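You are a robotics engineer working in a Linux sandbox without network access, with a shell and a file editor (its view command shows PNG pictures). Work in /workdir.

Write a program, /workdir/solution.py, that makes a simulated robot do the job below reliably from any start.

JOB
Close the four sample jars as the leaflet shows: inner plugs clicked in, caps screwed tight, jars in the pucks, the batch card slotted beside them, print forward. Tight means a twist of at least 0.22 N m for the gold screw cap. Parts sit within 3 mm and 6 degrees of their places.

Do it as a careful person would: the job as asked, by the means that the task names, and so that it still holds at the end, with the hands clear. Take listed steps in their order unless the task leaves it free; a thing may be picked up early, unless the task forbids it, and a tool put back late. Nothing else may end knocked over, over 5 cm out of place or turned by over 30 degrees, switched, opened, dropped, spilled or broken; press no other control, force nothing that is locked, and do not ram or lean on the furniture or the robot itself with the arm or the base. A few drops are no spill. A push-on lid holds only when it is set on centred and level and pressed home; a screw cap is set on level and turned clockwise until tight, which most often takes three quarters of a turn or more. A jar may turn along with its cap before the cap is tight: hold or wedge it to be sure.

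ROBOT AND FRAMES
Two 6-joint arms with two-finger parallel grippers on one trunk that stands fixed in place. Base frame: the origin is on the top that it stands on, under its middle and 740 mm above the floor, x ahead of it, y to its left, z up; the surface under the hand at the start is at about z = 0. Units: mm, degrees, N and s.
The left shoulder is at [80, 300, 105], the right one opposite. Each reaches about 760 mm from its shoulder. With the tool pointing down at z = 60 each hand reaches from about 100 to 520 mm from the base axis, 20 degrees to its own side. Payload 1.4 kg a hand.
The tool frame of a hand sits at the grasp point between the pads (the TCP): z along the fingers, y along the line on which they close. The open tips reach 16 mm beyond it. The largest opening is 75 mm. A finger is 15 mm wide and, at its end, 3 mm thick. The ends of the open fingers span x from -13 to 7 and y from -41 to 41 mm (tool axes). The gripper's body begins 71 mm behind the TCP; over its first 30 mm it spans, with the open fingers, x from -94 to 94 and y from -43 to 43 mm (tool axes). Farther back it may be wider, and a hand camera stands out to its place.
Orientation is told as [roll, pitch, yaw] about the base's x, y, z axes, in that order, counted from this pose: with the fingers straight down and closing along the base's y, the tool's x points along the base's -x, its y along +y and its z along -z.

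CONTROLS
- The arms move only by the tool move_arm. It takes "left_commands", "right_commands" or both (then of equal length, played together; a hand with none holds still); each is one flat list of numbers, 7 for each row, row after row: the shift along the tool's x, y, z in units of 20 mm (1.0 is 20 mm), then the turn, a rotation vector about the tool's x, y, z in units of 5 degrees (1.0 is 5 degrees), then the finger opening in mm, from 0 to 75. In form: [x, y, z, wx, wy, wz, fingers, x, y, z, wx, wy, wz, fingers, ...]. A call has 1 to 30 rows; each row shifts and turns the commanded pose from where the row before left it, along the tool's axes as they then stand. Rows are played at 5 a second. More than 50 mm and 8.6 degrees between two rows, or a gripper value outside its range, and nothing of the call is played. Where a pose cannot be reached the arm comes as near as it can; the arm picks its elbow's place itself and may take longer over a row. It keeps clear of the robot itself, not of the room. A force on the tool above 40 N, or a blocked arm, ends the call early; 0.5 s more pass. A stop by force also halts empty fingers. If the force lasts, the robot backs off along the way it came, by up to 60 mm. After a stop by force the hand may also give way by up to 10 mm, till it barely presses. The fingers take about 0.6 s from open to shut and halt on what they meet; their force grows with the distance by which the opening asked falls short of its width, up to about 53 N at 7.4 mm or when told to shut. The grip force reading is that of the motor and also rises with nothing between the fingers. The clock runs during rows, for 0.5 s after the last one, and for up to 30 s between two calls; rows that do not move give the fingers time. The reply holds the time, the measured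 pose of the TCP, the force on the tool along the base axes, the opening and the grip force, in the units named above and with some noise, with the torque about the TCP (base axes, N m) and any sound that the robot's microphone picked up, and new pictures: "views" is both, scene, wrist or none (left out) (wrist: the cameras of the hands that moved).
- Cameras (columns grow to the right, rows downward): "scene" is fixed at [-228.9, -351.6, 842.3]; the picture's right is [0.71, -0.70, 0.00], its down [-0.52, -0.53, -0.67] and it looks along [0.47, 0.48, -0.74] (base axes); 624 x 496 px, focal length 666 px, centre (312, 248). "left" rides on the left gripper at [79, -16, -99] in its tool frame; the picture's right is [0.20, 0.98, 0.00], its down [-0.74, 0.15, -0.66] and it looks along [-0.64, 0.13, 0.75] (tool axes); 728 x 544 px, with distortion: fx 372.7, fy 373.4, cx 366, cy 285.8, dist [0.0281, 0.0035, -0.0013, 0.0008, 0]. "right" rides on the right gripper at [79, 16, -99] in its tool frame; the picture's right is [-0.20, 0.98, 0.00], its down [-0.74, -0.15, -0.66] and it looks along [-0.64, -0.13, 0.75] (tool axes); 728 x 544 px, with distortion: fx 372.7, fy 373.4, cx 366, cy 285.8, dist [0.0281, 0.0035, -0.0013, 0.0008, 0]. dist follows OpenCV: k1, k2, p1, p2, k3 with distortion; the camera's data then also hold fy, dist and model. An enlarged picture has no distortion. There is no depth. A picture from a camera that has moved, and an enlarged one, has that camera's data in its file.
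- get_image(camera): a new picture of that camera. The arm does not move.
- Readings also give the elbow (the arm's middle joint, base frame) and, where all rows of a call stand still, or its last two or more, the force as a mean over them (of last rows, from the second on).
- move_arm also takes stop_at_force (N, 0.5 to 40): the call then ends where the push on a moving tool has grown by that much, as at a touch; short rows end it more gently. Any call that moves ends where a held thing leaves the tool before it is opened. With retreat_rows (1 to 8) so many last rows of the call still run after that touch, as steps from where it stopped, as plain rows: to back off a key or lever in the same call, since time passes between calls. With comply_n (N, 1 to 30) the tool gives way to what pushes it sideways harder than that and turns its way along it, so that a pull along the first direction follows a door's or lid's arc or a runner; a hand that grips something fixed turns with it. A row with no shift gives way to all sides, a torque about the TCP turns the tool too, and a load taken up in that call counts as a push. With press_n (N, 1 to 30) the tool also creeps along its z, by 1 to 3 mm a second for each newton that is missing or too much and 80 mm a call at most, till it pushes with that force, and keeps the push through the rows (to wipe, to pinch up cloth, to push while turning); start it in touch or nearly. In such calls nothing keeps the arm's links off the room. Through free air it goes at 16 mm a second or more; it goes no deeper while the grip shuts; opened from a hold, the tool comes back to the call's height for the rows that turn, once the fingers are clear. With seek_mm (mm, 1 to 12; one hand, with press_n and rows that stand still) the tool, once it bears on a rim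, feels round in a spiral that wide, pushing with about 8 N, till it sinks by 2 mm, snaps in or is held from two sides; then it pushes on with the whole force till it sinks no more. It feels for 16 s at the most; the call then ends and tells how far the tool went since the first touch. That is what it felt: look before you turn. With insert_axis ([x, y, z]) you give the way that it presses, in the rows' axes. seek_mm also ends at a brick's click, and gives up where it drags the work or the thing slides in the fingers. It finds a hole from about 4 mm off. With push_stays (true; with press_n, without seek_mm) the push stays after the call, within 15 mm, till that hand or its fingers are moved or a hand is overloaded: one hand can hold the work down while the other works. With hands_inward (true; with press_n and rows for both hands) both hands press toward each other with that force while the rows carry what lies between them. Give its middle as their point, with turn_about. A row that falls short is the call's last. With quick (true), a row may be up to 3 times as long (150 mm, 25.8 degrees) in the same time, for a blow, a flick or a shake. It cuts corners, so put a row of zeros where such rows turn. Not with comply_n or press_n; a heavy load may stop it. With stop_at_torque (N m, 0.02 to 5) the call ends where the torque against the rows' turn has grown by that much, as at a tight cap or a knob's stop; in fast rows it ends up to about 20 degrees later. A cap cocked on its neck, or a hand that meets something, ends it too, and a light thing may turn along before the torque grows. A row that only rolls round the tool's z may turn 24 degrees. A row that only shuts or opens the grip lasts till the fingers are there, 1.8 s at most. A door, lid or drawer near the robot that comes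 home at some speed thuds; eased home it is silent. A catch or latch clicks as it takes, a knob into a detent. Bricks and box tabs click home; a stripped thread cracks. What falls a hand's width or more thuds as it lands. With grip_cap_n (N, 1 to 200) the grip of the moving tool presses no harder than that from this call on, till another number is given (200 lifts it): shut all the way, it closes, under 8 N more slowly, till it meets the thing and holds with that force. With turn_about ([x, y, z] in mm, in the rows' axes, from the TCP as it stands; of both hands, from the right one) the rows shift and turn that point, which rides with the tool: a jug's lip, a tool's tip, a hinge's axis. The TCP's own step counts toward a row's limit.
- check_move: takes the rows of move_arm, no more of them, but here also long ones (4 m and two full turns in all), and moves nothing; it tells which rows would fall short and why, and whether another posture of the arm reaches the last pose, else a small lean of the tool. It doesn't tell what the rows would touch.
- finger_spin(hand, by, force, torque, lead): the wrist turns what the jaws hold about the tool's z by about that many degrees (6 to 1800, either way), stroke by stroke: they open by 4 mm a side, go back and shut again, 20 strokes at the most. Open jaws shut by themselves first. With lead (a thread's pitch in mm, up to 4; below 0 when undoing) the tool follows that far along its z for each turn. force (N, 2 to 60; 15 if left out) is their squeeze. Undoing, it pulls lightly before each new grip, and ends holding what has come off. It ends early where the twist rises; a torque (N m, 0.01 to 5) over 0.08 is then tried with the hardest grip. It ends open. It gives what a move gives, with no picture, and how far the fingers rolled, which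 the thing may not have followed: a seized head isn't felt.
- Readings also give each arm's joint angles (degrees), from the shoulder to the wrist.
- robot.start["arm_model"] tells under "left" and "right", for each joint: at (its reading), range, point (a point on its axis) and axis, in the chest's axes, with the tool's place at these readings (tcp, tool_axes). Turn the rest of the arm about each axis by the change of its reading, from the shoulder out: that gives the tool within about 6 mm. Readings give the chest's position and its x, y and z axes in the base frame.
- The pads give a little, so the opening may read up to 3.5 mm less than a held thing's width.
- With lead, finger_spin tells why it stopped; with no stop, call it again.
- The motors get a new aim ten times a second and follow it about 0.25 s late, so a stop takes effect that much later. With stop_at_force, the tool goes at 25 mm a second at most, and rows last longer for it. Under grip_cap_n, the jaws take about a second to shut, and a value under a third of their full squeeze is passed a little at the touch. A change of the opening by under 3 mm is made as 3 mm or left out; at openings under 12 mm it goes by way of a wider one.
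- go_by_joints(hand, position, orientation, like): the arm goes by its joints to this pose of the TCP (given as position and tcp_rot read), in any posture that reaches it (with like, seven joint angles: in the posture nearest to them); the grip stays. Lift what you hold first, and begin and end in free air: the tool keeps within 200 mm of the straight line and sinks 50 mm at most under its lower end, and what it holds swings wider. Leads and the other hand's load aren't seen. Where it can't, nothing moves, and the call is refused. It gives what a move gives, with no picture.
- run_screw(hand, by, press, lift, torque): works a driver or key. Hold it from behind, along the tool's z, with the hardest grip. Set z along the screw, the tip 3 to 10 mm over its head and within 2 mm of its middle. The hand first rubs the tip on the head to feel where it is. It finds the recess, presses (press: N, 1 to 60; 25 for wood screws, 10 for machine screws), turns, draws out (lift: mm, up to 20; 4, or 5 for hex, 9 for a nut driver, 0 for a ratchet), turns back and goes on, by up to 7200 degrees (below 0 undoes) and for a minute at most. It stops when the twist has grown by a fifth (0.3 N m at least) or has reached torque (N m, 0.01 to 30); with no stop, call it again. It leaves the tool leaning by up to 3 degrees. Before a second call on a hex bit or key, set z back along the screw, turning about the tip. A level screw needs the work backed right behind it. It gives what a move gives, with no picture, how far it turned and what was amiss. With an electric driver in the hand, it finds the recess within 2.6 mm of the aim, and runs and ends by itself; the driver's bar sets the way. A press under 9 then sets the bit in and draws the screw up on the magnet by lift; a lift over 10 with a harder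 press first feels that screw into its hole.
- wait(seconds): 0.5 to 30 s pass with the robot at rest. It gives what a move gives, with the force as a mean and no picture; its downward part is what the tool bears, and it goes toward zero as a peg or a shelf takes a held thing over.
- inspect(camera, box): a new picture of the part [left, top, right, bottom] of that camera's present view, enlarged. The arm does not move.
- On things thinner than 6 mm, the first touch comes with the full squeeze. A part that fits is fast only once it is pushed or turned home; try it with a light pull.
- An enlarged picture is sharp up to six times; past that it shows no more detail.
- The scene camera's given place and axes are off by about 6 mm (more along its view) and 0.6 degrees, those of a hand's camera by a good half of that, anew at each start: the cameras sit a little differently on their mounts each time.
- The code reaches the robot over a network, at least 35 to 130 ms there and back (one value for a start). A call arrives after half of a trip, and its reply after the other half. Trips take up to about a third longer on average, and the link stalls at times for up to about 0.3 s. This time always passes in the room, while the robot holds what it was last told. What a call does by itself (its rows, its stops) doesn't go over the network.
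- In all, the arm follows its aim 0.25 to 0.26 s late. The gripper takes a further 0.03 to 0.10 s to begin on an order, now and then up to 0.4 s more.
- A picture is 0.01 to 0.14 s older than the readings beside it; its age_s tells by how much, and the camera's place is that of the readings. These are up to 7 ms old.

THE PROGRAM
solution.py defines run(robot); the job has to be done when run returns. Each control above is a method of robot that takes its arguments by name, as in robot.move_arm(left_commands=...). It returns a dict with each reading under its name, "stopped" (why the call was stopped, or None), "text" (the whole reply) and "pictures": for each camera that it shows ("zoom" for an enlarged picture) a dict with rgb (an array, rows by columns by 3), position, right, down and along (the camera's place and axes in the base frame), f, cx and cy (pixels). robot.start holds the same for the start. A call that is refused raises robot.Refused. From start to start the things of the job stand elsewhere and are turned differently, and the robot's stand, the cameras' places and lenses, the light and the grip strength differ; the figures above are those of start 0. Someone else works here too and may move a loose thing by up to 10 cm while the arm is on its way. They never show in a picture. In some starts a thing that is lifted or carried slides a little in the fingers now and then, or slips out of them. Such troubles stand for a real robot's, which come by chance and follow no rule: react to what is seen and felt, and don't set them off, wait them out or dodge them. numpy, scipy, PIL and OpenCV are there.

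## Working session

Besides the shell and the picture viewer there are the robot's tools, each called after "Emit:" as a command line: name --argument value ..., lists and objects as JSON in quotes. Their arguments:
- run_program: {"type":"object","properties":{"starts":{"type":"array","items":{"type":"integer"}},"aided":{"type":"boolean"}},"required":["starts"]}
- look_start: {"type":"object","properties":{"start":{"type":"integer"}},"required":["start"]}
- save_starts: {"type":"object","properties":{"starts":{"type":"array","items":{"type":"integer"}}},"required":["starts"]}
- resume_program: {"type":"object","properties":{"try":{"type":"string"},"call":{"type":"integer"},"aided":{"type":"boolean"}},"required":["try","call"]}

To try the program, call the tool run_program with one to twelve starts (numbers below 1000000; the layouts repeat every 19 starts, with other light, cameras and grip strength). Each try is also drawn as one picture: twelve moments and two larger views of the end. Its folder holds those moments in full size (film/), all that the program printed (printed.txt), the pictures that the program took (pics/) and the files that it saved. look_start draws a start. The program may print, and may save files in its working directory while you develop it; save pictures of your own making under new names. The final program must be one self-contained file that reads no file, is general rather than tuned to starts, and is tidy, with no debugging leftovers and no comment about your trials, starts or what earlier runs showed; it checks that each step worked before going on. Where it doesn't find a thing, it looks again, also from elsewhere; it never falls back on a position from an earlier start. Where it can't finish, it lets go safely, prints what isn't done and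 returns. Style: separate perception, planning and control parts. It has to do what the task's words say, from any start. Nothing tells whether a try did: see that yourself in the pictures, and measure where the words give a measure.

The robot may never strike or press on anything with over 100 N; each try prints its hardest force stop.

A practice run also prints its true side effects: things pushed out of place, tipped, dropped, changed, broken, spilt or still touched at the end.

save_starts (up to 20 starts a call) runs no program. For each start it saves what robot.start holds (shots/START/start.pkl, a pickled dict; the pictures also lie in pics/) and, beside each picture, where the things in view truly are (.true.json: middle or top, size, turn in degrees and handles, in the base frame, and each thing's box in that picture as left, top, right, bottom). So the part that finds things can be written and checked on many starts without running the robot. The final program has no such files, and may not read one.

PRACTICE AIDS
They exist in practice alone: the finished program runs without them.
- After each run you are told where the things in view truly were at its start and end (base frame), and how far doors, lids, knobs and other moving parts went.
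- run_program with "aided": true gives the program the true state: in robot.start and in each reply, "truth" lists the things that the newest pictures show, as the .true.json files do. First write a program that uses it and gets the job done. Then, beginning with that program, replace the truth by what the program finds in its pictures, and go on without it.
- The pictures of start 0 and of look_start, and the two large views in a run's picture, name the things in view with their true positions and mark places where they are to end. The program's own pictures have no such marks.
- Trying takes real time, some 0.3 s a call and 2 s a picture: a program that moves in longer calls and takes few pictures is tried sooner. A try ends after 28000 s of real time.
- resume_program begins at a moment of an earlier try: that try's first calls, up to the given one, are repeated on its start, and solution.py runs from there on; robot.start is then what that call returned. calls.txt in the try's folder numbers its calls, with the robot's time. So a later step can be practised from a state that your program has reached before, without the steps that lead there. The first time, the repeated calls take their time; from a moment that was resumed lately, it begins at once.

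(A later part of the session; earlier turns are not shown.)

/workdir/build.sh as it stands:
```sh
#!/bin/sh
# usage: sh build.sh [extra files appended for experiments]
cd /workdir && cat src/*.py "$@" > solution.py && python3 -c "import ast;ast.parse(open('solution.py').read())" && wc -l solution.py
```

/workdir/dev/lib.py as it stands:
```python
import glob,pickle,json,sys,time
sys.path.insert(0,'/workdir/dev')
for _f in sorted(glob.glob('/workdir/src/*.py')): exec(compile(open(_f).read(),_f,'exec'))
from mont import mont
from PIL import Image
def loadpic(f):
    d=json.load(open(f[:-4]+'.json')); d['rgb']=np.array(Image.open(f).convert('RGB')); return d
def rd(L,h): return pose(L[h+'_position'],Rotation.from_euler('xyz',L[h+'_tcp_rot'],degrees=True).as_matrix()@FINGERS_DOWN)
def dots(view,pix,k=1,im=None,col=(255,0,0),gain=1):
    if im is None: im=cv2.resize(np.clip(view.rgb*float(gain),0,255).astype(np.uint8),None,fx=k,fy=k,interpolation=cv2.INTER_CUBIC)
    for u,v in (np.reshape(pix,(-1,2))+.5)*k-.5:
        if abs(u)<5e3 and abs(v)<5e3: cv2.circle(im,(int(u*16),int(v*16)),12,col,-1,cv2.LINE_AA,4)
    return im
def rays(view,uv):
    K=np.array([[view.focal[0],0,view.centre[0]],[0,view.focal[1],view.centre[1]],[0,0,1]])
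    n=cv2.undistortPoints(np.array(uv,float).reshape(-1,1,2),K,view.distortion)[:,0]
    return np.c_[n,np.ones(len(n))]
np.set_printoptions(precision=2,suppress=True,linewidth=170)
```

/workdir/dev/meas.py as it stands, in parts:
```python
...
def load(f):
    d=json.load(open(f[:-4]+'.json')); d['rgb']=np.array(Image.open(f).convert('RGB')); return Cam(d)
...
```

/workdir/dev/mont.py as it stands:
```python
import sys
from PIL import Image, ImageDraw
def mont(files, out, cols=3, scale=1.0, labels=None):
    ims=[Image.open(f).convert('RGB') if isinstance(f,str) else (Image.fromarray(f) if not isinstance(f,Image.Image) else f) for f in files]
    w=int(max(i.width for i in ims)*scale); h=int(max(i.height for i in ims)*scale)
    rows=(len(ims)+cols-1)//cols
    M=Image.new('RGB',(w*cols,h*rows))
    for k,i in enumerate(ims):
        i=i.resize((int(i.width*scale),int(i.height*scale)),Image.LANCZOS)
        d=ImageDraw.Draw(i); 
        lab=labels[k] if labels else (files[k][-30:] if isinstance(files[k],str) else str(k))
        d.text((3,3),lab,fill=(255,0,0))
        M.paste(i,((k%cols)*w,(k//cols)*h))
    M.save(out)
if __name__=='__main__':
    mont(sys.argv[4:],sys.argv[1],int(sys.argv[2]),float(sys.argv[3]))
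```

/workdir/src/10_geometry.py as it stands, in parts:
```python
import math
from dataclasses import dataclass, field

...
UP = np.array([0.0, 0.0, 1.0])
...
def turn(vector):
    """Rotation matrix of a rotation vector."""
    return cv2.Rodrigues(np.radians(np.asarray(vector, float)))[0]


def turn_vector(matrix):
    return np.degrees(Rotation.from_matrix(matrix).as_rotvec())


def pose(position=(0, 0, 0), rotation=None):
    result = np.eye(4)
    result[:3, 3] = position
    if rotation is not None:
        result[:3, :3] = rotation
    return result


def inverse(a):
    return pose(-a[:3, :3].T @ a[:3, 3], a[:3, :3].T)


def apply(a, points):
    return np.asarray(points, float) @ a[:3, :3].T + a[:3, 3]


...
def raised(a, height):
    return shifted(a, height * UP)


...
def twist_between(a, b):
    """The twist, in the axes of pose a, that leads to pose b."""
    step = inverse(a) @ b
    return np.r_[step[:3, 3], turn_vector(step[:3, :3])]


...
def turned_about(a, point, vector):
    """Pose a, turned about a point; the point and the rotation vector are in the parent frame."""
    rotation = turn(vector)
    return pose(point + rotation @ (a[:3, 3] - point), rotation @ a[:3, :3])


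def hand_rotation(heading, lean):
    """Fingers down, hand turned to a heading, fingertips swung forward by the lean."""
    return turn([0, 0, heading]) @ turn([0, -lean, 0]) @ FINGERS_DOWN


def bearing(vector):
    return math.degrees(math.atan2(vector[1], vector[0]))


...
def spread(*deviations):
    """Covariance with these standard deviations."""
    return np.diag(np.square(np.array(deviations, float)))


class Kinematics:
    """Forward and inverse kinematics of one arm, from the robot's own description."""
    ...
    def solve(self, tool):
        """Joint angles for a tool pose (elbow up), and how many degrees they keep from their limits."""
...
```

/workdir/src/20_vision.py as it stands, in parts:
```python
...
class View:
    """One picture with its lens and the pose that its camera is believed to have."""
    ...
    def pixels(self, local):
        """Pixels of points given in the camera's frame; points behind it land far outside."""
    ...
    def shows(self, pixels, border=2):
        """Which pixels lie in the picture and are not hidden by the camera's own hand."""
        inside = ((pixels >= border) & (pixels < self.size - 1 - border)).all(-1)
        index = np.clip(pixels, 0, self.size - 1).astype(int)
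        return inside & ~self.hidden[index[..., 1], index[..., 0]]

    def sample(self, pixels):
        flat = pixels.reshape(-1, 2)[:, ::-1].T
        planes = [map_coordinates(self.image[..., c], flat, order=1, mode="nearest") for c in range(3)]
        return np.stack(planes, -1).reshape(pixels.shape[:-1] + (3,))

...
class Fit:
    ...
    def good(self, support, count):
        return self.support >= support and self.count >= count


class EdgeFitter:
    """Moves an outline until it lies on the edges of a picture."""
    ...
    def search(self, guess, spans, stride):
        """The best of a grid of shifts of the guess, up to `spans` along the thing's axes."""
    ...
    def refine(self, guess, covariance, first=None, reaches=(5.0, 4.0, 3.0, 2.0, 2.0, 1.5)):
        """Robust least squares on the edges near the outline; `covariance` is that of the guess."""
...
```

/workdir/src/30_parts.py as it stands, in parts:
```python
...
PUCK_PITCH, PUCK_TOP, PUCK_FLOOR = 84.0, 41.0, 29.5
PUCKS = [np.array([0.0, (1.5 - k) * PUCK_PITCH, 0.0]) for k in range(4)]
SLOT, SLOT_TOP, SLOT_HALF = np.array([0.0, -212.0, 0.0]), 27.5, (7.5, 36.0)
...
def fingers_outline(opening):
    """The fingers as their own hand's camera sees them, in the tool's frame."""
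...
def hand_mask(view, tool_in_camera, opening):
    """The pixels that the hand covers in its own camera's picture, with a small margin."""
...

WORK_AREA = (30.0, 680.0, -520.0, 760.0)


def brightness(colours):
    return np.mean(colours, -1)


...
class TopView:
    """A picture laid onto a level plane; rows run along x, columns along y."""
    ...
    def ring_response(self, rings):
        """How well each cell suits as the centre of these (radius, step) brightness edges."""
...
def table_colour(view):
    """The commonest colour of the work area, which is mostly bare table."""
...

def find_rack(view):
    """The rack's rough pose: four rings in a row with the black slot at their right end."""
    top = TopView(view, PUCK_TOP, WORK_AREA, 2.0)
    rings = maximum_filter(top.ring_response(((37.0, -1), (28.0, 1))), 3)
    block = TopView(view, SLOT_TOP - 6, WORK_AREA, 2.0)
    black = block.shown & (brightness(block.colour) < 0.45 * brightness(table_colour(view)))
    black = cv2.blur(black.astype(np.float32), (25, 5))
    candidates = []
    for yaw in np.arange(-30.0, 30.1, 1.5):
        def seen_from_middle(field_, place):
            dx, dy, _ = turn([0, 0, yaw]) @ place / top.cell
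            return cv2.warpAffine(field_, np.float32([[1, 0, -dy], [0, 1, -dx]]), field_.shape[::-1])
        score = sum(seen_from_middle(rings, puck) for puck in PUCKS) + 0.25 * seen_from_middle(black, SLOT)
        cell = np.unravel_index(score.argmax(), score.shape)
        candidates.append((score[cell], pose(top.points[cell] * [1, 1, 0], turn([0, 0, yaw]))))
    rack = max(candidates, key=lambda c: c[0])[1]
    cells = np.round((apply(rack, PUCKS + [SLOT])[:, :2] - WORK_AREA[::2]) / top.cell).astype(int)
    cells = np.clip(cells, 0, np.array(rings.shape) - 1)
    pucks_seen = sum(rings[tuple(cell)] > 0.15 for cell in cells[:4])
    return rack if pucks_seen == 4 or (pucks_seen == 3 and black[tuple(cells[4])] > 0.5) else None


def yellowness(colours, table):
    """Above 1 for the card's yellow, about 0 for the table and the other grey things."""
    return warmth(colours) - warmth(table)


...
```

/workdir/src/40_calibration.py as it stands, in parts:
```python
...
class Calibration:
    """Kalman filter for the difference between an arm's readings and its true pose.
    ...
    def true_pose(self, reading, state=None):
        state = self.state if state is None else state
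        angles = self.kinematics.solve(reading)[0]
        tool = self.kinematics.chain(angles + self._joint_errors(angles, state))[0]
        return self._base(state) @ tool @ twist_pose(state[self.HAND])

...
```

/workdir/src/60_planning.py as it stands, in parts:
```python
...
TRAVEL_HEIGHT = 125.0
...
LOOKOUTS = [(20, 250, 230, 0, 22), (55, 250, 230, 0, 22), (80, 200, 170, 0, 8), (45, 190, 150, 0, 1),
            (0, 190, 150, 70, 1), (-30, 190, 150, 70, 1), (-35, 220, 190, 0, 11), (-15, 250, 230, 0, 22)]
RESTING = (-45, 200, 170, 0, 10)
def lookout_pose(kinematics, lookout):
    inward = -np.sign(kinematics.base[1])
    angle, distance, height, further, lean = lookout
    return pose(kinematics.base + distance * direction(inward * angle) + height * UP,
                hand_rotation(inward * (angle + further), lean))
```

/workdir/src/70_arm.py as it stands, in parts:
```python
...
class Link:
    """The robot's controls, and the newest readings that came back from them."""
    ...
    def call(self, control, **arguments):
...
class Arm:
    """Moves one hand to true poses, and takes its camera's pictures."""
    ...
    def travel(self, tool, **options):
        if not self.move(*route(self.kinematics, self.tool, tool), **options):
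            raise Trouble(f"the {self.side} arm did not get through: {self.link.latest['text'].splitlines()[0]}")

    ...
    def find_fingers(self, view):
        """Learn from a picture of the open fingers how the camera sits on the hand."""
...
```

View /workdir/v/a.png

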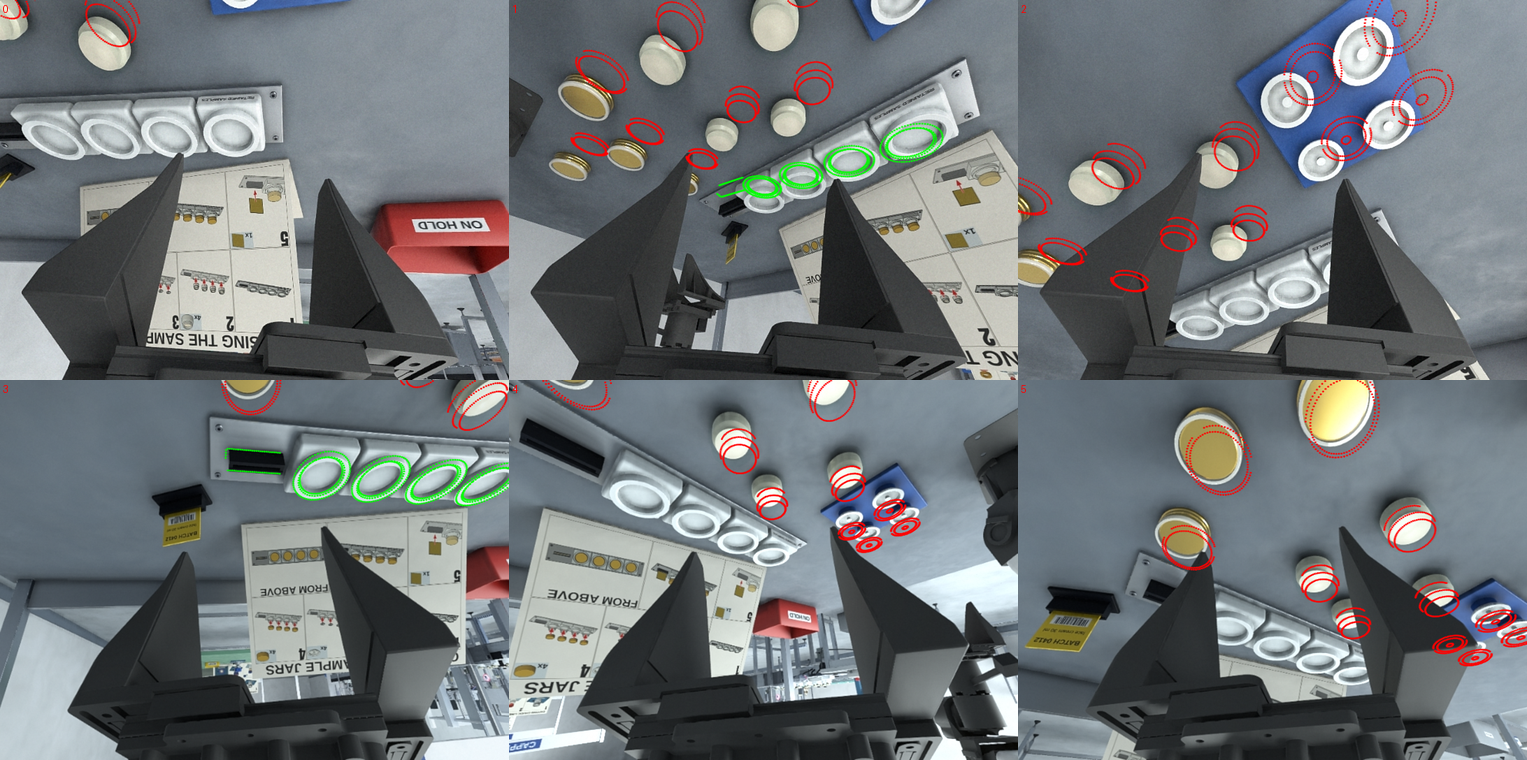

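```bash
cd /workdir && python3 - <<'E'
p='src/30_parts.py'; s=open(p).read()
old=s[s.index("def find_rack(view):"):s.index("def yellowness")]
new='''def rack_candidate(view, table):
    """The best place for four rings in a row with the black slot at their right end, and its score."""
    top = TopView(view, PUCK_TOP, WORK_AREA, 3.0)
    rings = top.ring_response(((37.0, -1), (28.0, 1)))
    black = top.shown & (brightness(TopView(view, SLOT_TOP - 6, WORK_AREA, 3.0).colour) < 0.45 * brightness(table))
    black = cv2.blur(black.astype(np.float32), (17, 3))
    candidates = []
    for yaw in np.arange(-30.0, 30.1, 1.5):
        def seen_from_middle(field_, place):
            dx, dy, _ = turn([0, 0, yaw]) @ place / top.cell
            return cv2.warpAffine(field_, np.float32([[1, 0, -dy], [0, 1, -dx]]), field_.shape[::-1])
        score = sum(seen_from_middle(rings, puck) for puck in PUCKS) + 0.25 * seen_from_middle(black, SLOT)
        cell = np.unravel_index(score.argmax(), score.shape)
        candidates.append((score[cell], pose(top.points[cell] * [1, 1, 0], turn([0, 0, yaw]))))
    return max(candidates, key=lambda c: c[0])


def find_rack(view):
    """The rack in the picture of a camera whose tilt is known only to several degrees."""
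    table, tilted, guesses = table_colour(view), copy.copy(view), []
    for tilt in itertools.product(np.arange(-7.5, 7.6, 2.5), repeat=2):
        if math.hypot(*tilt) < 8.0:
            tilted.pose = turned_about(view.pose, view.pose[:3, 3], [*tilt, 0])
            score, rack = rack_candidate(tilted, table)
            guesses.append((score, inverse(tilted.pose) @ rack))
    fitter = EdgeFitter(view, rack_outline)
    fits = [fitter.refine(guess, spread(8, 8, 15, 3, 3, 3), reaches=(7.0, 5.0, 5.0, 4.0, 3.0, 2.0, 2.0, 1.5))
            for _, guess in sorted(guesses, key=lambda g: -g[0])[:4]]
    best = max(fits, key=lambda fit: fit.count)
    whole = view.shows(view.pixels(apply(best.in_camera, np.array(PUCKS + [SLOT]) + SLOT_TOP * UP)))
    return best if best.good(0.6, 380) and (whole[:4].all() or whole[1:].all()) else None


'''
s=s.replace(old,new); open(p,'w').write(s)
p='src/10_geometry.py'; s=open(p).read()
s=s.replace("import math\n","import copy\nimport itertools\nimport math\n"); open(p,'w').write(s)
E
cat > dev/t_rack.py <<'E'
exec(open('dev/lib.py').read())
for d in sorted(glob.glob('runs/006_*')):
    st,log=pickle.load(open(d+'/log.pkl','rb')); M={}
    for h in('left','right'):
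        v=View(st['pictures'][h]); T=inverse(v.told_pose)@rd(st,h); o=fingers_outline(st[h+'_width']); F=EdgeFitter(v,lambda e:o)
        M[h]=F.refine(T,spread(4,4,4,.3,.3,.3),first=F.search(T,(9,9,9),1.0)).in_camera
    print(d)
    for h,lk,L,pic,tr in log:
        v=View(pic); v.pose=rd(L,h)@inverse(M[h]); v.hidden=hand_mask(v,M[h],L[h+'_width'])
        t=time.time(); f=find_rack(v)
        if f is None: continue
        P=v.pose@f.in_camera
        print(' ',h,lk,P[:3,3],turn_vector(P[:3,:3]),round(f.support,2),f.count,round(time.time()-t,1))
E
python3 dev/t_rack.py
```

```text
runs/006_start0
  left (20, 250, 230, 0, 22) [421.72 146.02  -3.42] [ 1.88  0.03 -1.59] 0.89 732 5.0
  left (55, 250, 230, 0, 22) [432.07 140.78   4.81] [ 0.89 -1.03 -1.38] 0.91 569 4.5
  right (55, 250, 230, 0, 22) [402.02 149.15  -8.3 ] [0.7  2.36 2.81] 0.78 648 4.4
runs/006_start1
  left (20, 250, 230, 0, 22) [417.59 340.88  -4.98] [ 0.02  1.43 -0.08] 0.9 587 5.5
  left (-15, 250, 230, 0, 22) [417.32 336.72  -4.56] [-0.37  1.43 -0.05] 0.87 608 4.4
  right (55, 250, 230, 0, 22) [431.9  341.1    0.66] [-0.26 -1.38  0.43] 0.69 427 4.3
runs/006_start15
  left (20, 250, 230, 0, 22) [431.56  36.39  10.09] [-0.58 -1.89  0.69] 0.85 706 4.7
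  left (55, 250, 230, 0, 22) [424.84  25.89  12.4 ] [-2.21 -1.28  0.7 ] 0.86 683 4.1
  right (20, 250, 230, 0, 22) [432.3   54.74  22.77] [ 4.08 -0.28 -2.49] 0.9 704 4.6
  right (55, 250, 230, 0, 22) [410.11  53.34   6.8 ] [ 4.06  2.27 -2.54] 0.85 698 4.3
runs/006_start2
  left (20, 250, 230, 0, 22) [436.32  20.62  27.04] [-1.33 -5.98 -2.32] 0.91 705 4.5
  left (55, 250, 230, 0, 22) [426.18  -8.02  32.52] [-4.92 -4.07 -2.27] 0.88 714 4.4
  right (20, 250, 230, 0, 22) [407.38  37.6  -11.95] [0.02 3.26 0.5 ] 0.9 704 4.3
  right (55, 250, 230, 0, 22) [412.72  26.21 -17.07] [-1.4   2.88  0.55] 0.82 678 4.3
runs/006_start6
  left (20, 250, 230, 0, 22) [419.85 334.63  -5.49] [-0.69  1.37 -1.71] 0.92 647 4.7
  left (-15, 250, 230, 0, 22) [417.35 330.54  -2.47] [-0.97  0.94 -1.97] 0.84 587 4.4
  right (55, 250, 230, 0, 22) [427.38 305.65 -53.53] [-3.52  2.82 -0.95] 0.64 504 4.4
runs/006_start8
  left (20, 250, 230, 0, 22) [381.5   79.43  10.46] [-2.76 -1.35  2.4 ] 0.87 715 4.3
  left (55, 250, 230, 0, 22) [363.78  75.27   2.73] [-3.42  0.55  2.22] 0.89 669 4.2
  left (45, 190, 150, 0, 1) [370.79  86.4    4.06] [-2.52 -0.18  3.07] 0.88 537 4.1
  left (0, 190, 150, 70, 1) [380.83 172.11   0.97] [-1.87 -1.67  2.78] 0.67 410 4.2
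  right (55, 250, 230, 0, 22) [373.57 105.53  16.05] [ 3.64  0.58 -2.32] 0.87 722 4.4
```

```bash
cd /workdir && python3 - <<'E'
p='src/30_parts.py'; s=open(p).read()
old=s[s.index("    best = max(fits, key=lambda fit: fit.count)"):s.index("def yellowness")]
new='''    best = max(fits, key=lambda fit: fit.count)
    tops = view.pixels(apply(best.in_camera, np.array(PUCKS) + PUCK_TOP * UP))
    block = view.pixels(apply(best.in_camera, [SLOT + [4.5, y, SLOT_TOP - 4] for y in range(-24, 25, 6)]))
    block = view.sample(block[view.shows(block)])
    if len(block) >= 4:
        in_step = np.median(brightness(block)) < 0.6 * brightness(table)
    else:
        in_step = view.shows(tops, border=20).all()
    return best if in_step and best.good(0.72, 300) else None


'''
s=s.replace(old,new)
s=s.replace('''def rack_candidate(view, table):
    """The best place for four rings in a row with the black slot at their right end, and its score."""
    top = TopView(view, PUCK_TOP, WORK_AREA, 3.0)''','''def rack_candidate(view, table):
    """The best place for four rings in a row with the black slot at their right end, and its score."""
    top = TopView(view, PUCK_TOP, RACK_AREA, 3.0)''').replace("TopView(view, SLOT_TOP - 6, WORK_AREA, 3.0)","TopView(view, SLOT_TOP - 6, RACK_AREA, 3.0)")
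s=s.replace("WORK_AREA = (30.0, 680.0, -520.0, 760.0)\n","WORK_AREA = (30.0, 680.0, -560.0, 760.0)\nRACK_AREA = (240.0, 600.0, -420.0, 660.0)\n")
open(p,'w').write(s)
p='src/60_planning.py'; s=open(p).read()
s+='''

def viewpoint(kinematics, target, standoff, further=0.0, least_lean=0.0):
    """A reachable pose from which the fingers point at a target, which their camera then sees freely."""
    heading = bearing(target - kinematics.base) + further
    for lean in np.arange(least_lean, 70.0, 2.0):
        rotation = hand_rotation(heading, lean)
        tool = pose(target - standoff * rotation[:, 2], rotation)
        tool = raised(tool, max(0.0, TRAVEL_HEIGHT - tool[2, 3]))
        if kinematics.solve(tool)[1] > 5.0:
            return tool
    return None
'''
open(p,'w').write(s)
E
cat > dev/x_calib.py <<'E'


import pickle
def run(robot):
    link = Link(robot); log = []; out = open("dev.txt", "w")
    arms = [Arm(link, s) for s in ("left", "right")]
    def shot(arm, tag):
        r = link.call("get_image", camera=arm.side)
        log.append((arm.side, tag, {k: v for k, v in link.latest.items() if k != "pictures"}, r["pictures"][arm.side], r.get("truth")))
        view = View(r["pictures"][arm.side]); view.pose = arm.tool @ inverse(arm.tool_in_camera); view.hidden = hand_mask(view, arm.tool_in_camera, arm.width)
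        return view
    for arm in arms:
        arm.find_fingers(View(robot.start["pictures"][arm.side]))
    arms[1].travel(lookout_pose(arms[1].kinematics, RESTING))
    rack = None
    for arm in arms:
        if rack is None:
            for lk in LOOKOUTS[:2] + LOOKOUTS[-1:]:
                arm.travel(lookout_pose(arm.kinematics, lk)); v = shot(arm, lk); f = find_rack(v)
                if f: rack = v.pose @ f.in_camera; break
            rack = pose(rack[:3, 3] * [1, 1, 0], turn([0, 0, bearing(rack[:3, 0])]))
        targets = [PUCKS[0], PUCKS[2], PUCKS[3]] if arm.side == "left" else [PUCKS[2], (PUCKS[3] + SLOT) / 2]
        for t in targets:
            for further, standoff, lean in ((0, 200, 0), (-45, 130, 0), (45, 130, 0), (0, 100, 0), (15, 160, 40)):
                goal = viewpoint(arm.kinematics, apply(rack, t + 41 * UP), standoff, further, lean)
                if goal is None: continue
                try: arm.travel(goal, rest=1)
                except Trouble as e: print(e, file=out); continue
                shot(arm, (further, standoff, lean))
        for lk in LOOKOUTS[2:6]:
            arm.travel(lookout_pose(arm.kinematics, lk), rest=1); shot(arm, lk)
        arm.travel(lookout_pose(arm.kinematics, RESTING))
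    pickle.dump((robot.start, log), open("log.pkl", "wb"))
E
sh build.sh dev/x_calib.py
```

```text
949 solution.py
```

Emit:
run_program --starts '[2,15,10,7]' --aided true

```text
start 2: the program ran to its end; ended at 115 s after 71 calls; force stops 0; side effects: none; picture: runs/007_start2/film.png
truly, at the start (base frame, mm): sample jar middle [216.0, 106.0, 21.0], turned -51.0 degrees; sample jar middle [311.0, 50.0, 21.0], turned 144.0 degrees; sample jar middle [167.0, -12.0, 21.0], turned 117.0 degrees; sample jar middle [277.0, -41.0, 21.0], turned 13.0 degrees; batch card middle [516.0, -274.0, 47.0], turned -67.0 degrees; white inner plug middle [197.0, 266.0, 24.0], turned -90.0 degrees; gold screw cap middle [132.0, -141.0, 11.0], turned 79.0 degrees; white inner plug middle [197.0, 200.0, 24.0], turned -90.0 degrees; gold screw cap middle [165.0, -323.0, 11.0], turned -157.0 degrees; white inner plug middle [263.0, 266.0, 24.0], turned -90.0 degrees; gold screw cap middle [315.0, -196.0, 11.0], turned -86.0 degrees; white inner plug middle [263.0, 200.0, 24.0], turned -90.0 degrees; gold screw cap middle [214.0, -207.0, 11.0], turned -88.0 degrees; card stand middle [516.0, -274.0, 14.0], turned -67.0 degrees; plug board middle [230.0, 233.0, 10.0], turned -90.0 degrees; leaflet middle [632.0, 48.0, 133.0], turned -81.0 degrees
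truly, at the end (base frame, mm): sample jar middle [216.0, 106.0, 21.0], turned -51.0 degrees; sample jar middle [311.0, 50.0, 21.0], turned 144.0 degrees; sample jar middle [167.0, -12.0, 21.0], turned 117.0 degrees; sample jar middle [277.0, -41.0, 21.0], turned 13.0 degrees; batch card middle [516.0, -274.0, 47.0], turned -67.0 degrees; white inner plug middle [197.0, 266.0, 24.0], turned -90.0 degrees; gold screw cap middle [132.0, -141.0, 11.0], turned 79.0 degrees; white inner plug middle [197.0, 200.0, 24.0], turned -90.0 degrees; gold screw cap middle [165.0, -323.0, 11.0], turned -157.0 degrees; white inner plug middle [263.0, 266.0, 24.0], turned -90.0 degrees; gold screw cap middle [315.0, -196.0, 11.0], turned -86.0 degrees; white inner plug middle [263.0, 200.0, 24.0], turned -90.0 degrees; gold screw cap middle [214.0, -207.0, 11.0], turned -88.0 degrees; plug board middle [230.0, 233.0, 10.0], turned -90.0 degrees; card stand middle [516.0, -274.0, 14.0], turned -67.0 degrees

start 15: the program ran to its end; ended at 114 s after 71 calls; force stops 0; side effects: none; picture: runs/007_start15/film.png
truly, at the start (base frame, mm): sample jar middle [245.0, 99.0, 21.0], turned -82.0 degrees; sample jar middle [169.0, 66.0, 21.0], turned -171.0 degrees; batch card middle [481.0, -341.0, 47.0], turned -74.0 degrees; white inner plug middle [253.0, 308.0, 24.0], turned -89.0 degrees; gold screw cap middle [178.0, -104.0, 11.0], turned -68.0 degrees; white inner plug middle [254.0, 242.0, 24.0], turned -89.0 degrees; gold screw cap middle [265.0, -375.0, 11.0], turned -152.0 degrees; white inner plug middle [319.0, 309.0, 24.0], turned -89.0 degrees; gold screw cap middle [280.0, -182.0, 11.0], turned -67.0 degrees; white inner plug middle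 [320.0, 243.0, 24.0], turned -89.0 degrees; gold screw cap middle [378.0, -315.0, 11.0], turned -92.0 degrees; card stand middle [481.0, -341.0, 14.0], turned -74.0 degrees; plug board middle [287.0, 276.0, 10.0], turned -89.0 degrees; leaflet middle [617.0, 83.0, 133.0], turned -80.0 degrees; red tote middle [700.0, 520.0, 45.0], turned -86.0 degrees
truly, at the end (base frame, mm): sample jar middle [245.0, 99.0, 21.0], turned -82.0 degrees; sample jar middle [308.0, 0.0, 21.0], turned 57.0 degrees; sample jar middle [169.0, 66.0, 21.0], turned -171.0 degrees; sample jar middle [285.0, -91.0, 21.0], turned -68.0 degrees; batch card middle [481.0, -341.0, 47.0], turned -74.0 degrees; white inner plug middle [253.0, 308.0, 24.0], turned -89.0 degrees; gold screw cap middle [178.0, -104.0, 11.0], turned -68.0 degrees; white inner plug middle [254.0, 242.0, 24.0], turned -89.0 degrees; gold screw cap middle [265.0, -375.0, 11.0], turned -152.0 degrees; white inner plug middle [319.0, 309.0, 24.0], turned -89.0 degrees; gold screw cap middle [280.0, -182.0, 11.0], turned -67.0 degrees; white inner plug middle [320.0, 243.0, 24.0], turned -89.0 degrees; gold screw cap middle [378.0, -315.0, 11.0], turned -92.0 degrees; plug board middle [287.0, 276.0, 10.0], turned -89.0 degrees; card stand middle [481.0, -341.0, 14.0], turned -74.0 degrees

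start 10: the program ran to its end; ended at 115 s after 71 calls; force stops 0; side effects: none; picture: runs/007_start10/film.png
truly, at the start (base frame, mm): sample jar middle [191.0, 123.0, 21.0], turned 95.0 degrees; sample jar middle [273.0, 122.0, 21.0], turned 90.0 degrees; sample jar middle [152.0, 19.0, 21.0], turned 18.0 degrees; sample jar middle [328.0, 0.0, 21.0], turned 158.0 degrees; batch card middle [434.0, -208.0, 47.0], turned -64.0 degrees; white inner plug middle [259.0, 414.0, 24.0], turned -106.0 degrees; gold screw cap middle [187.0, -81.0, 11.0], turned -13.0 degrees; white inner plug middle [241.0, 351.0, 24.0], turned -106.0 degrees; gold screw cap middle [190.0, -241.0, 11.0], turned -179.0 degrees; white inner plug middle [322.0, 396.0, 24.0], turned -106.0 degrees; gold screw cap middle [288.0, -92.0, 11.0], turned -89.0 degrees; white inner plug middle [304.0, 333.0, 24.0], turned -106.0 degrees; gold screw cap middle [320.0, -239.0, 11.0], turned -46.0 degrees; card stand middle [434.0, -208.0, 14.0], turned -64.0 degrees; plug board middle [282.0, 374.0, 10.0], turned -106.0 degrees; leaflet middle [636.0, 56.0, 133.0], turned -83.0 degrees
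truly, at the end (base frame, mm): sample jar middle [191.0, 123.0, 21.0], turned 95.0 degrees; sample jar middle [273.0, 122.0, 21.0], turned 90.0 degrees; sample jar middle [152.0, 19.0, 21.0], turned 18.0 degrees; sample jar middle [328.0, 0.0, 21.0], turned 158.0 degrees; batch card middle [434.0, -208.0, 47.0], turned -64.0 degrees; white inner plug middle [259.0, 414.0, 24.0], turned -106.0 degrees; gold screw cap middle [187.0, -81.0, 11.0], turned -13.0 degrees; white inner plug middle [241.0, 351.0, 24.0], turned -106.0 degrees; gold screw cap middle [190.0, -241.0, 11.0], turned -179.0 degrees; white inner plug middle [322.0, 396.0, 24.0], turned -106.0 degrees; gold screw cap middle [288.0, -92.0, 11.0], turned -89.0 degrees; white inner plug middle [304.0, 333.0, 24.0], turned -106.0 degrees; gold screw cap middle [320.0, -239.0, 11.0], turned -46.0 degrees; plug board middle [282.0, 374.0, 10.0], turned -106.0 degrees; card stand middle [434.0, -208.0, 14.0], turned -64.0 degrees

start 7: the program ran to its end; ended at 112 s after 71 calls; force stops 0; side effects: none; picture: runs/007_start7/film.png
truly, at the start (base frame, mm): sample jar middle [259.0, 249.0, 21.0], turned -90.0 degrees; sample jar middle [338.0, 312.0, 21.0], turned -58.0 degrees; sample jar middle [207.0, 338.0, 21.0], turned 15.0 degrees; sample jar middle [333.0, 142.0, 21.0], turned -53.0 degrees; batch card middle [437.0, -64.0, 47.0], turned -100.0 degrees; white inner plug middle [249.0, 530.0, 24.0], turned -88.0 degrees; gold screw cap middle [106.0, 86.0, 11.0], turned -99.0 degrees; white inner plug middle [252.0, 464.0, 24.0], turned -88.0 degrees; gold screw cap middle [203.0, 49.0, 11.0], turned -43.0 degrees; white inner plug middle [315.0, 532.0, 24.0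], turned -88.0 degrees; gold screw cap middle [310.0, 51.0, 11.0], turned -90.0 degrees; white inner plug middle [317.0, 466.0, 24.0], turned -88.0 degrees; gold screw cap middle [266.0, -69.0, 11.0], turned 102.0 degrees; plug board middle [283.0, 498.0, 10.0], turned -88.0 degrees; card stand middle [437.0, -64.0, 14.0], turned -100.0 degrees; leaflet middle [661.0, 231.0, 133.0], turned -84.0 degrees
truly, at the end (base frame, mm): sample jar middle [259.0, 249.0, 21.0], turned -90.0 degrees; sample jar middle [338.0, 312.0, 21.0], turned -58.0 degrees; sample jar middle [207.0, 338.0, 21.0], turned 15.0 degrees; sample jar middle [333.0, 142.0, 21.0], turned -53.0 degrees; batch card middle [437.0, -64.0, 47.0], turned -100.0 degrees; white inner plug middle [249.0, 530.0, 24.0], turned -88.0 degrees; gold screw cap middle [106.0, 86.0, 11.0], turned -99.0 degrees; white inner plug middle [252.0, 464.0, 24.0], turned -88.0 degrees; gold screw cap middle [203.0, 49.0, 11.0], turned -43.0 degrees; white inner plug middle [315.0, 532.0, 24.0], turned -88.0 degrees; gold screw cap middle [310.0, 51.0, 11.0], turned -90.0 degrees; white inner plug middle [317.0, 466.0, 24.0], turned -88.0 degrees; gold screw cap middle [266.0, -69.0, 11.0], turned 102.0 degrees; plug board middle [283.0, 498.0, 10.0], turned -88.0 degrees
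```

```bash
cd /workdir && cat > dev/t_cal1.py <<'E'
exec(open('dev/lib.py').read())
D={}
for d in sorted(glob.glob('runs/007_*')):
    st,log=pickle.load(open(d+'/log.pkl','rb')); M={}
    for h in('left','right'):
        v=View(st['pictures'][h]); T=inverse(v.told_pose)@rd(st,h); o=fingers_outline(st[h+'_width']); F=EdgeFitter(v,lambda e:o)
        M[h]=F.refine(T,spread(4,4,4,.3,.3,.3),first=F.search(T,(9,9,9),1.0)).in_camera
    D[d]=(dict(st,pictures=None),M,[])
    for h,lk,L,pic,tr in log:
        v=View(pic); v.pose=rd(L,h)@inverse(M[h]); v.hidden=hand_mask(v,M[h],L[h+'_width'])
        f=find_rack(v)
        if f is None: print(d,h,lk,None); continue
        f=EdgeFitter(v,rack_outline).refine(f.in_camera,spread(20,20,20,5,5,5),reaches=(2,1.5,1.5))
        D[d][2].append((h,lk,rd(L,h),f))
pickle.dump(D,open('dev/cal.pkl','wb'))
E
time python3 dev/t_cal1.py | cut -c6- | tr '\n' ';'
```

```text
007_start10 left (0, 200, 0) None;007_start10 left (45, 130, 0) None;007_start10 left (0, 100, 0) None;007_start10 left (15, 160, 40) None;007_start10 left (-45, 130, 0) None;007_start10 left (80, 200, 170, 0, 8) None;007_start10 left (0, 190, 150, 70, 1) None;007_start10 left (-30, 190, 150, 70, 1) None;007_start10 right (45, 130, 0) None;007_start10 right (0, 100, 0) None;007_start10 right (80, 200, 170, 0, 8) None;007_start10 right (45, 190, 150, 0, 1) None;007_start10 right (0, 190, 150, 70, 1) None;007_start10 right (-30, 190, 150, 70, 1) None;007_start15 left (-45, 130, 0) None;007_start15 left (45, 130, 0) None;007_start15 left (0, 100, 0) None;007_start15 left (15, 160, 40) None;007_start15 left (-45, 130, 0) None;007_start15 left (80, 200, 170, 0, 8) None;007_start15 left (45, 190, 150, 0, 1) None;007_start15 left (0, 190, 150, 70, 1) None;007_start15 left (-30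, 190, 150, 70, 1) None;007_start15 right (45, 130, 0) None;007_start15 right (-45, 130, 0) None;007_start15 right (80, 200, 170, 0, 8) None;007_start15 right (45, 190, 150, 0, 1) None;007_start15 right (0, 190, 150, 70, 1) None;007_start15 right (-30, 190, 150, 70, 1) None;007_start2 left (-45, 130, 0) None;007_start2 left (45, 130, 0) None;007_start2 left (0, 100, 0) None;007_start2 left (15, 160, 40) None;007_start2 left (80, 200, 170, 0, 8) None;007_start2 left (45, 190, 150, 0, 1) None;007_start2 left (0, 190, 150, 70, 1) None;007_start2 left (-30, 190, 150, 70, 1) None;007_start2 right (45, 130, 0) None;007_start2 right (-45, 130, 0) None;007_start2 right (80, 200, 170, 0, 8) None;007_start2 right (45, 190, 150, 0, 1) None;007_start2 right (0, 190, 150, 70, 1) None;007_start2 right (-30, 190, 150, 70, 1) None;007_start7 left (0, 200, 0) None;007_start7 left (45, 130, 0) None;007_start7 left (0, 100, 0) None;007_start7 left (15, 160, 40) None;007_start7 left (45, 130, 0) None;007_start7 left (80, 200, 170, 0, 8) None;007_start7 left (45, 190, 150, 0, 1) None;007_start7 left (-30, 190, 150, 70, 1) None;007_start7 right (0, 100, 0) None;007_start7 right (80, 200, 170, 0, 8) None;007_start7 right (45, 190, 150, 0, 1) None;007_start7 right (0, 190, 150, 70, 1) None;007_start7 right (-30, 190, 150, 70, 1) None;
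real	4m59.894s
user	5m0.088s
sys	0m0.374s
```

```bash
cd /workdir && cat > dev/t_cal2.py <<'E'
exec(open('dev/lib.py').read())
from scipy.optimize import least_squares
D=pickle.load(open('dev/cal.pkl','rb'))
for d,(st,M,obs) in D.items():
    for h in('left','right'):
        O=[o for o in obs if o[0]==h]; C=Calibration(Kinematics(st,h))
        P0=O[0][2]@inverse(M[h])@O[0][3].in_camera; rack=pose(P0[:3,3]*[1,1,0],turn([0,0,bearing(P0[:3,0])]))
        for name,sd in (('zero',[2,2,2,2,2,2,.001,.001,.001]+[.001]*6+[30,30,.01,.001,.001,5]+[.001]*6),('zero+sag',[2,2,2,2,2,2,1,1,1]+[.001]*6+[30,30,.01,.001,.001,5]+[.001]*6),('+hand',[2,2,2,2,2,2,1,1,1]+[.001]*6+[30,30,.01,.001,.001,5]+[1,1,1,.6,.6,.6]),('+base',[2,2,2,2,2,2,1,1,1]+[.001]*6+[30,30,2,.4,.4,5]+[1,1,1,.6,.6,.6])):
            sd=np.array(sd)
            def res(x): return np.array([twist_between(C.true_pose(R,x*sd),rack@inverse(f.in_camera)@M[h]) for _,_,R,f in O])
            r=least_squares(lambda x:np.r_[(res(x)/[.7,.7,.7,.25,.25,.25]).ravel(),x],np.zeros(27),loss='soft_l1'); x=r.x*sd
            print(d[-7:],h,len(O),name,'rms',np.sqrt((res(r.x)**2).mean(0)),'' if name!='+base' else f'\n    {x[:9]} {x[15:]}')
E
python3 dev/t_cal2.py
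```

```text
start10 left 12 zero rms [0.72 0.57 0.32 0.1  0.21 0.12] 
start10 left 12 zero+sag rms [0.47 0.61 0.21 0.09 0.17 0.12] 
start10 left 12 +hand rms [0.31 0.56 0.17 0.05 0.07 0.11] 
start10 left 12 +base rms [0.27 0.55 0.15 0.05 0.06 0.11] 
    [ 0.26 -0.33 -0.71 -3.39 -0.33  1.96  0.49  0.42  0.14] [-22.36  23.7    0.88  -0.    -0.11  -1.67  -0.08   0.01  -0.29  -0.36   0.17  -0.13]
start10 right 8 zero rms [0.58 0.65 0.75 0.18 0.09 0.11] 
start10 right 8 zero+sag rms [0.26 0.68 0.55 0.15 0.06 0.12] 
start10 right 8 +hand rms [0.23 0.68 0.57 0.12 0.06 0.11] 
start10 right 8 +base rms [0.15 0.49 0.26 0.09 0.04 0.09] 
    [ 0.07  0.17 -0.64 -0.15  1.12  0.04  0.23  0.39  0.3 ] [-2.69  2.05 -0.34 -0.36 -0.47  0.42 -0.04  0.15  0.1   0.05  0.14 -0.04]
start15 left 11 zero rms [0.91 0.7  1.17 0.25 0.28 0.15] 
start15 left 11 zero+sag rms [0.64 0.61 0.9  0.25 0.16 0.15] 
start15 left 11 +hand rms [0.47 0.54 0.79 0.17 0.11 0.16] 
start15 left 11 +base rms [0.31 0.65 0.4  0.1  0.09 0.12] 
    [-0.1  -0.42  0.31  1.68 -1.32 -0.58  0.65  0.49  0.04] [19.12 -4.53 -0.59  0.35 -0.71  0.75  0.03 -0.28  0.38 -0.5   0.17  0.13]
start15 right 8 zero rms [0.8  0.73 0.57 0.3  0.24 0.07] 
start15 right 8 zero+sag rms [0.75 0.76 0.49 0.3  0.23 0.08] 
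start15 right 8 +hand rms [0.37 0.75 0.45 0.21 0.14 0.11] 
start15 right 8 +base rms [0.25 0.65 0.23 0.18 0.1  0.06] 
    [-0.3  -0.43  0.32  1.69  1.83 -3.25  0.14  0.11  0.38] [-9.39 39.62 -1.56 -0.47 -0.23 -1.96 -0.12  0.14  0.74  0.46 -0.12 -0.2 ]
_start2 left 12 zero rms [0.84 0.6  0.83 0.21 0.24 0.12] 
_start2 left 12 zero+sag rms [0.78 0.62 0.78 0.21 0.18 0.12] 
_start2 left 12 +hand rms [0.51 0.46 0.59 0.16 0.11 0.13] 
_start2 left 12 +base rms [0.54 0.46 0.6  0.12 0.09 0.11] 
    [ 0.27  0.15 -0.09  5.42 -0.61  2.16  0.47  0.69 -0.23] [49.53 -0.36 -0.82  0.08 -0.37 -1.74  0.34 -1.09  0.78 -0.46  0.08  0.07]
_start2 right 8 zero rms [0.54 0.68 0.37 0.19 0.22 0.09] 
_start2 right 8 zero+sag rms [0.31 0.74 0.24 0.18 0.21 0.09] 
_start2 right 8 +hand rms [0.19 0.73 0.23 0.13 0.1  0.09] 
_start2 right 8 +base rms [0.12 0.56 0.27 0.1  0.08 0.08] 
    [ 0.05 -0.04 -0.52 -2.77  0.61 -0.04  0.2   0.19  0.33] [-20.33 -11.05  -0.35  -0.24  -0.3    0.3    0.03   0.1    0.03   0.43   0.09  -0.03]
_start7 left 12 zero rms [0.62 0.49 0.33 0.18 0.2  0.1 ] 
_start7 left 12 zero+sag rms [0.33 0.47 0.21 0.15 0.17 0.1 ] 
_start7 left 12 +hand rms [0.24 0.42 0.23 0.12 0.07 0.1 ] 
_start7 left 12 +base rms [0.25 0.41 0.21 0.1  0.06 0.1 ] 
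    [ 0.04 -0.12 -0.72 -2.23 -0.49  0.22  0.22  0.7   0.11] [-15.77   9.17   0.26   0.02  -0.26  -0.25   0.03   0.19  -0.23  -0.35  -0.01  -0.07]
_start7 right 9 zero rms [0.48 0.86 0.95 0.09 0.19 0.09] 
_start7 right 9 zero+sag rms [0.4  0.81 0.83 0.11 0.17 0.09] 
_start7 right 9 +hand rms [0.4  0.81 0.63 0.09 0.12 0.08] 
_start7 right 9 +base rms [0.33 0.71 0.42 0.07 0.09 0.07] 
    [-0.48 -0.69  0.28  2.64 -1.04 -4.25  0.47  0.06  0.29] [-24.58  42.17  -1.18  -0.49  -0.01  -3.61   0.05   0.36   0.72   0.07   0.09  -0.28]
```

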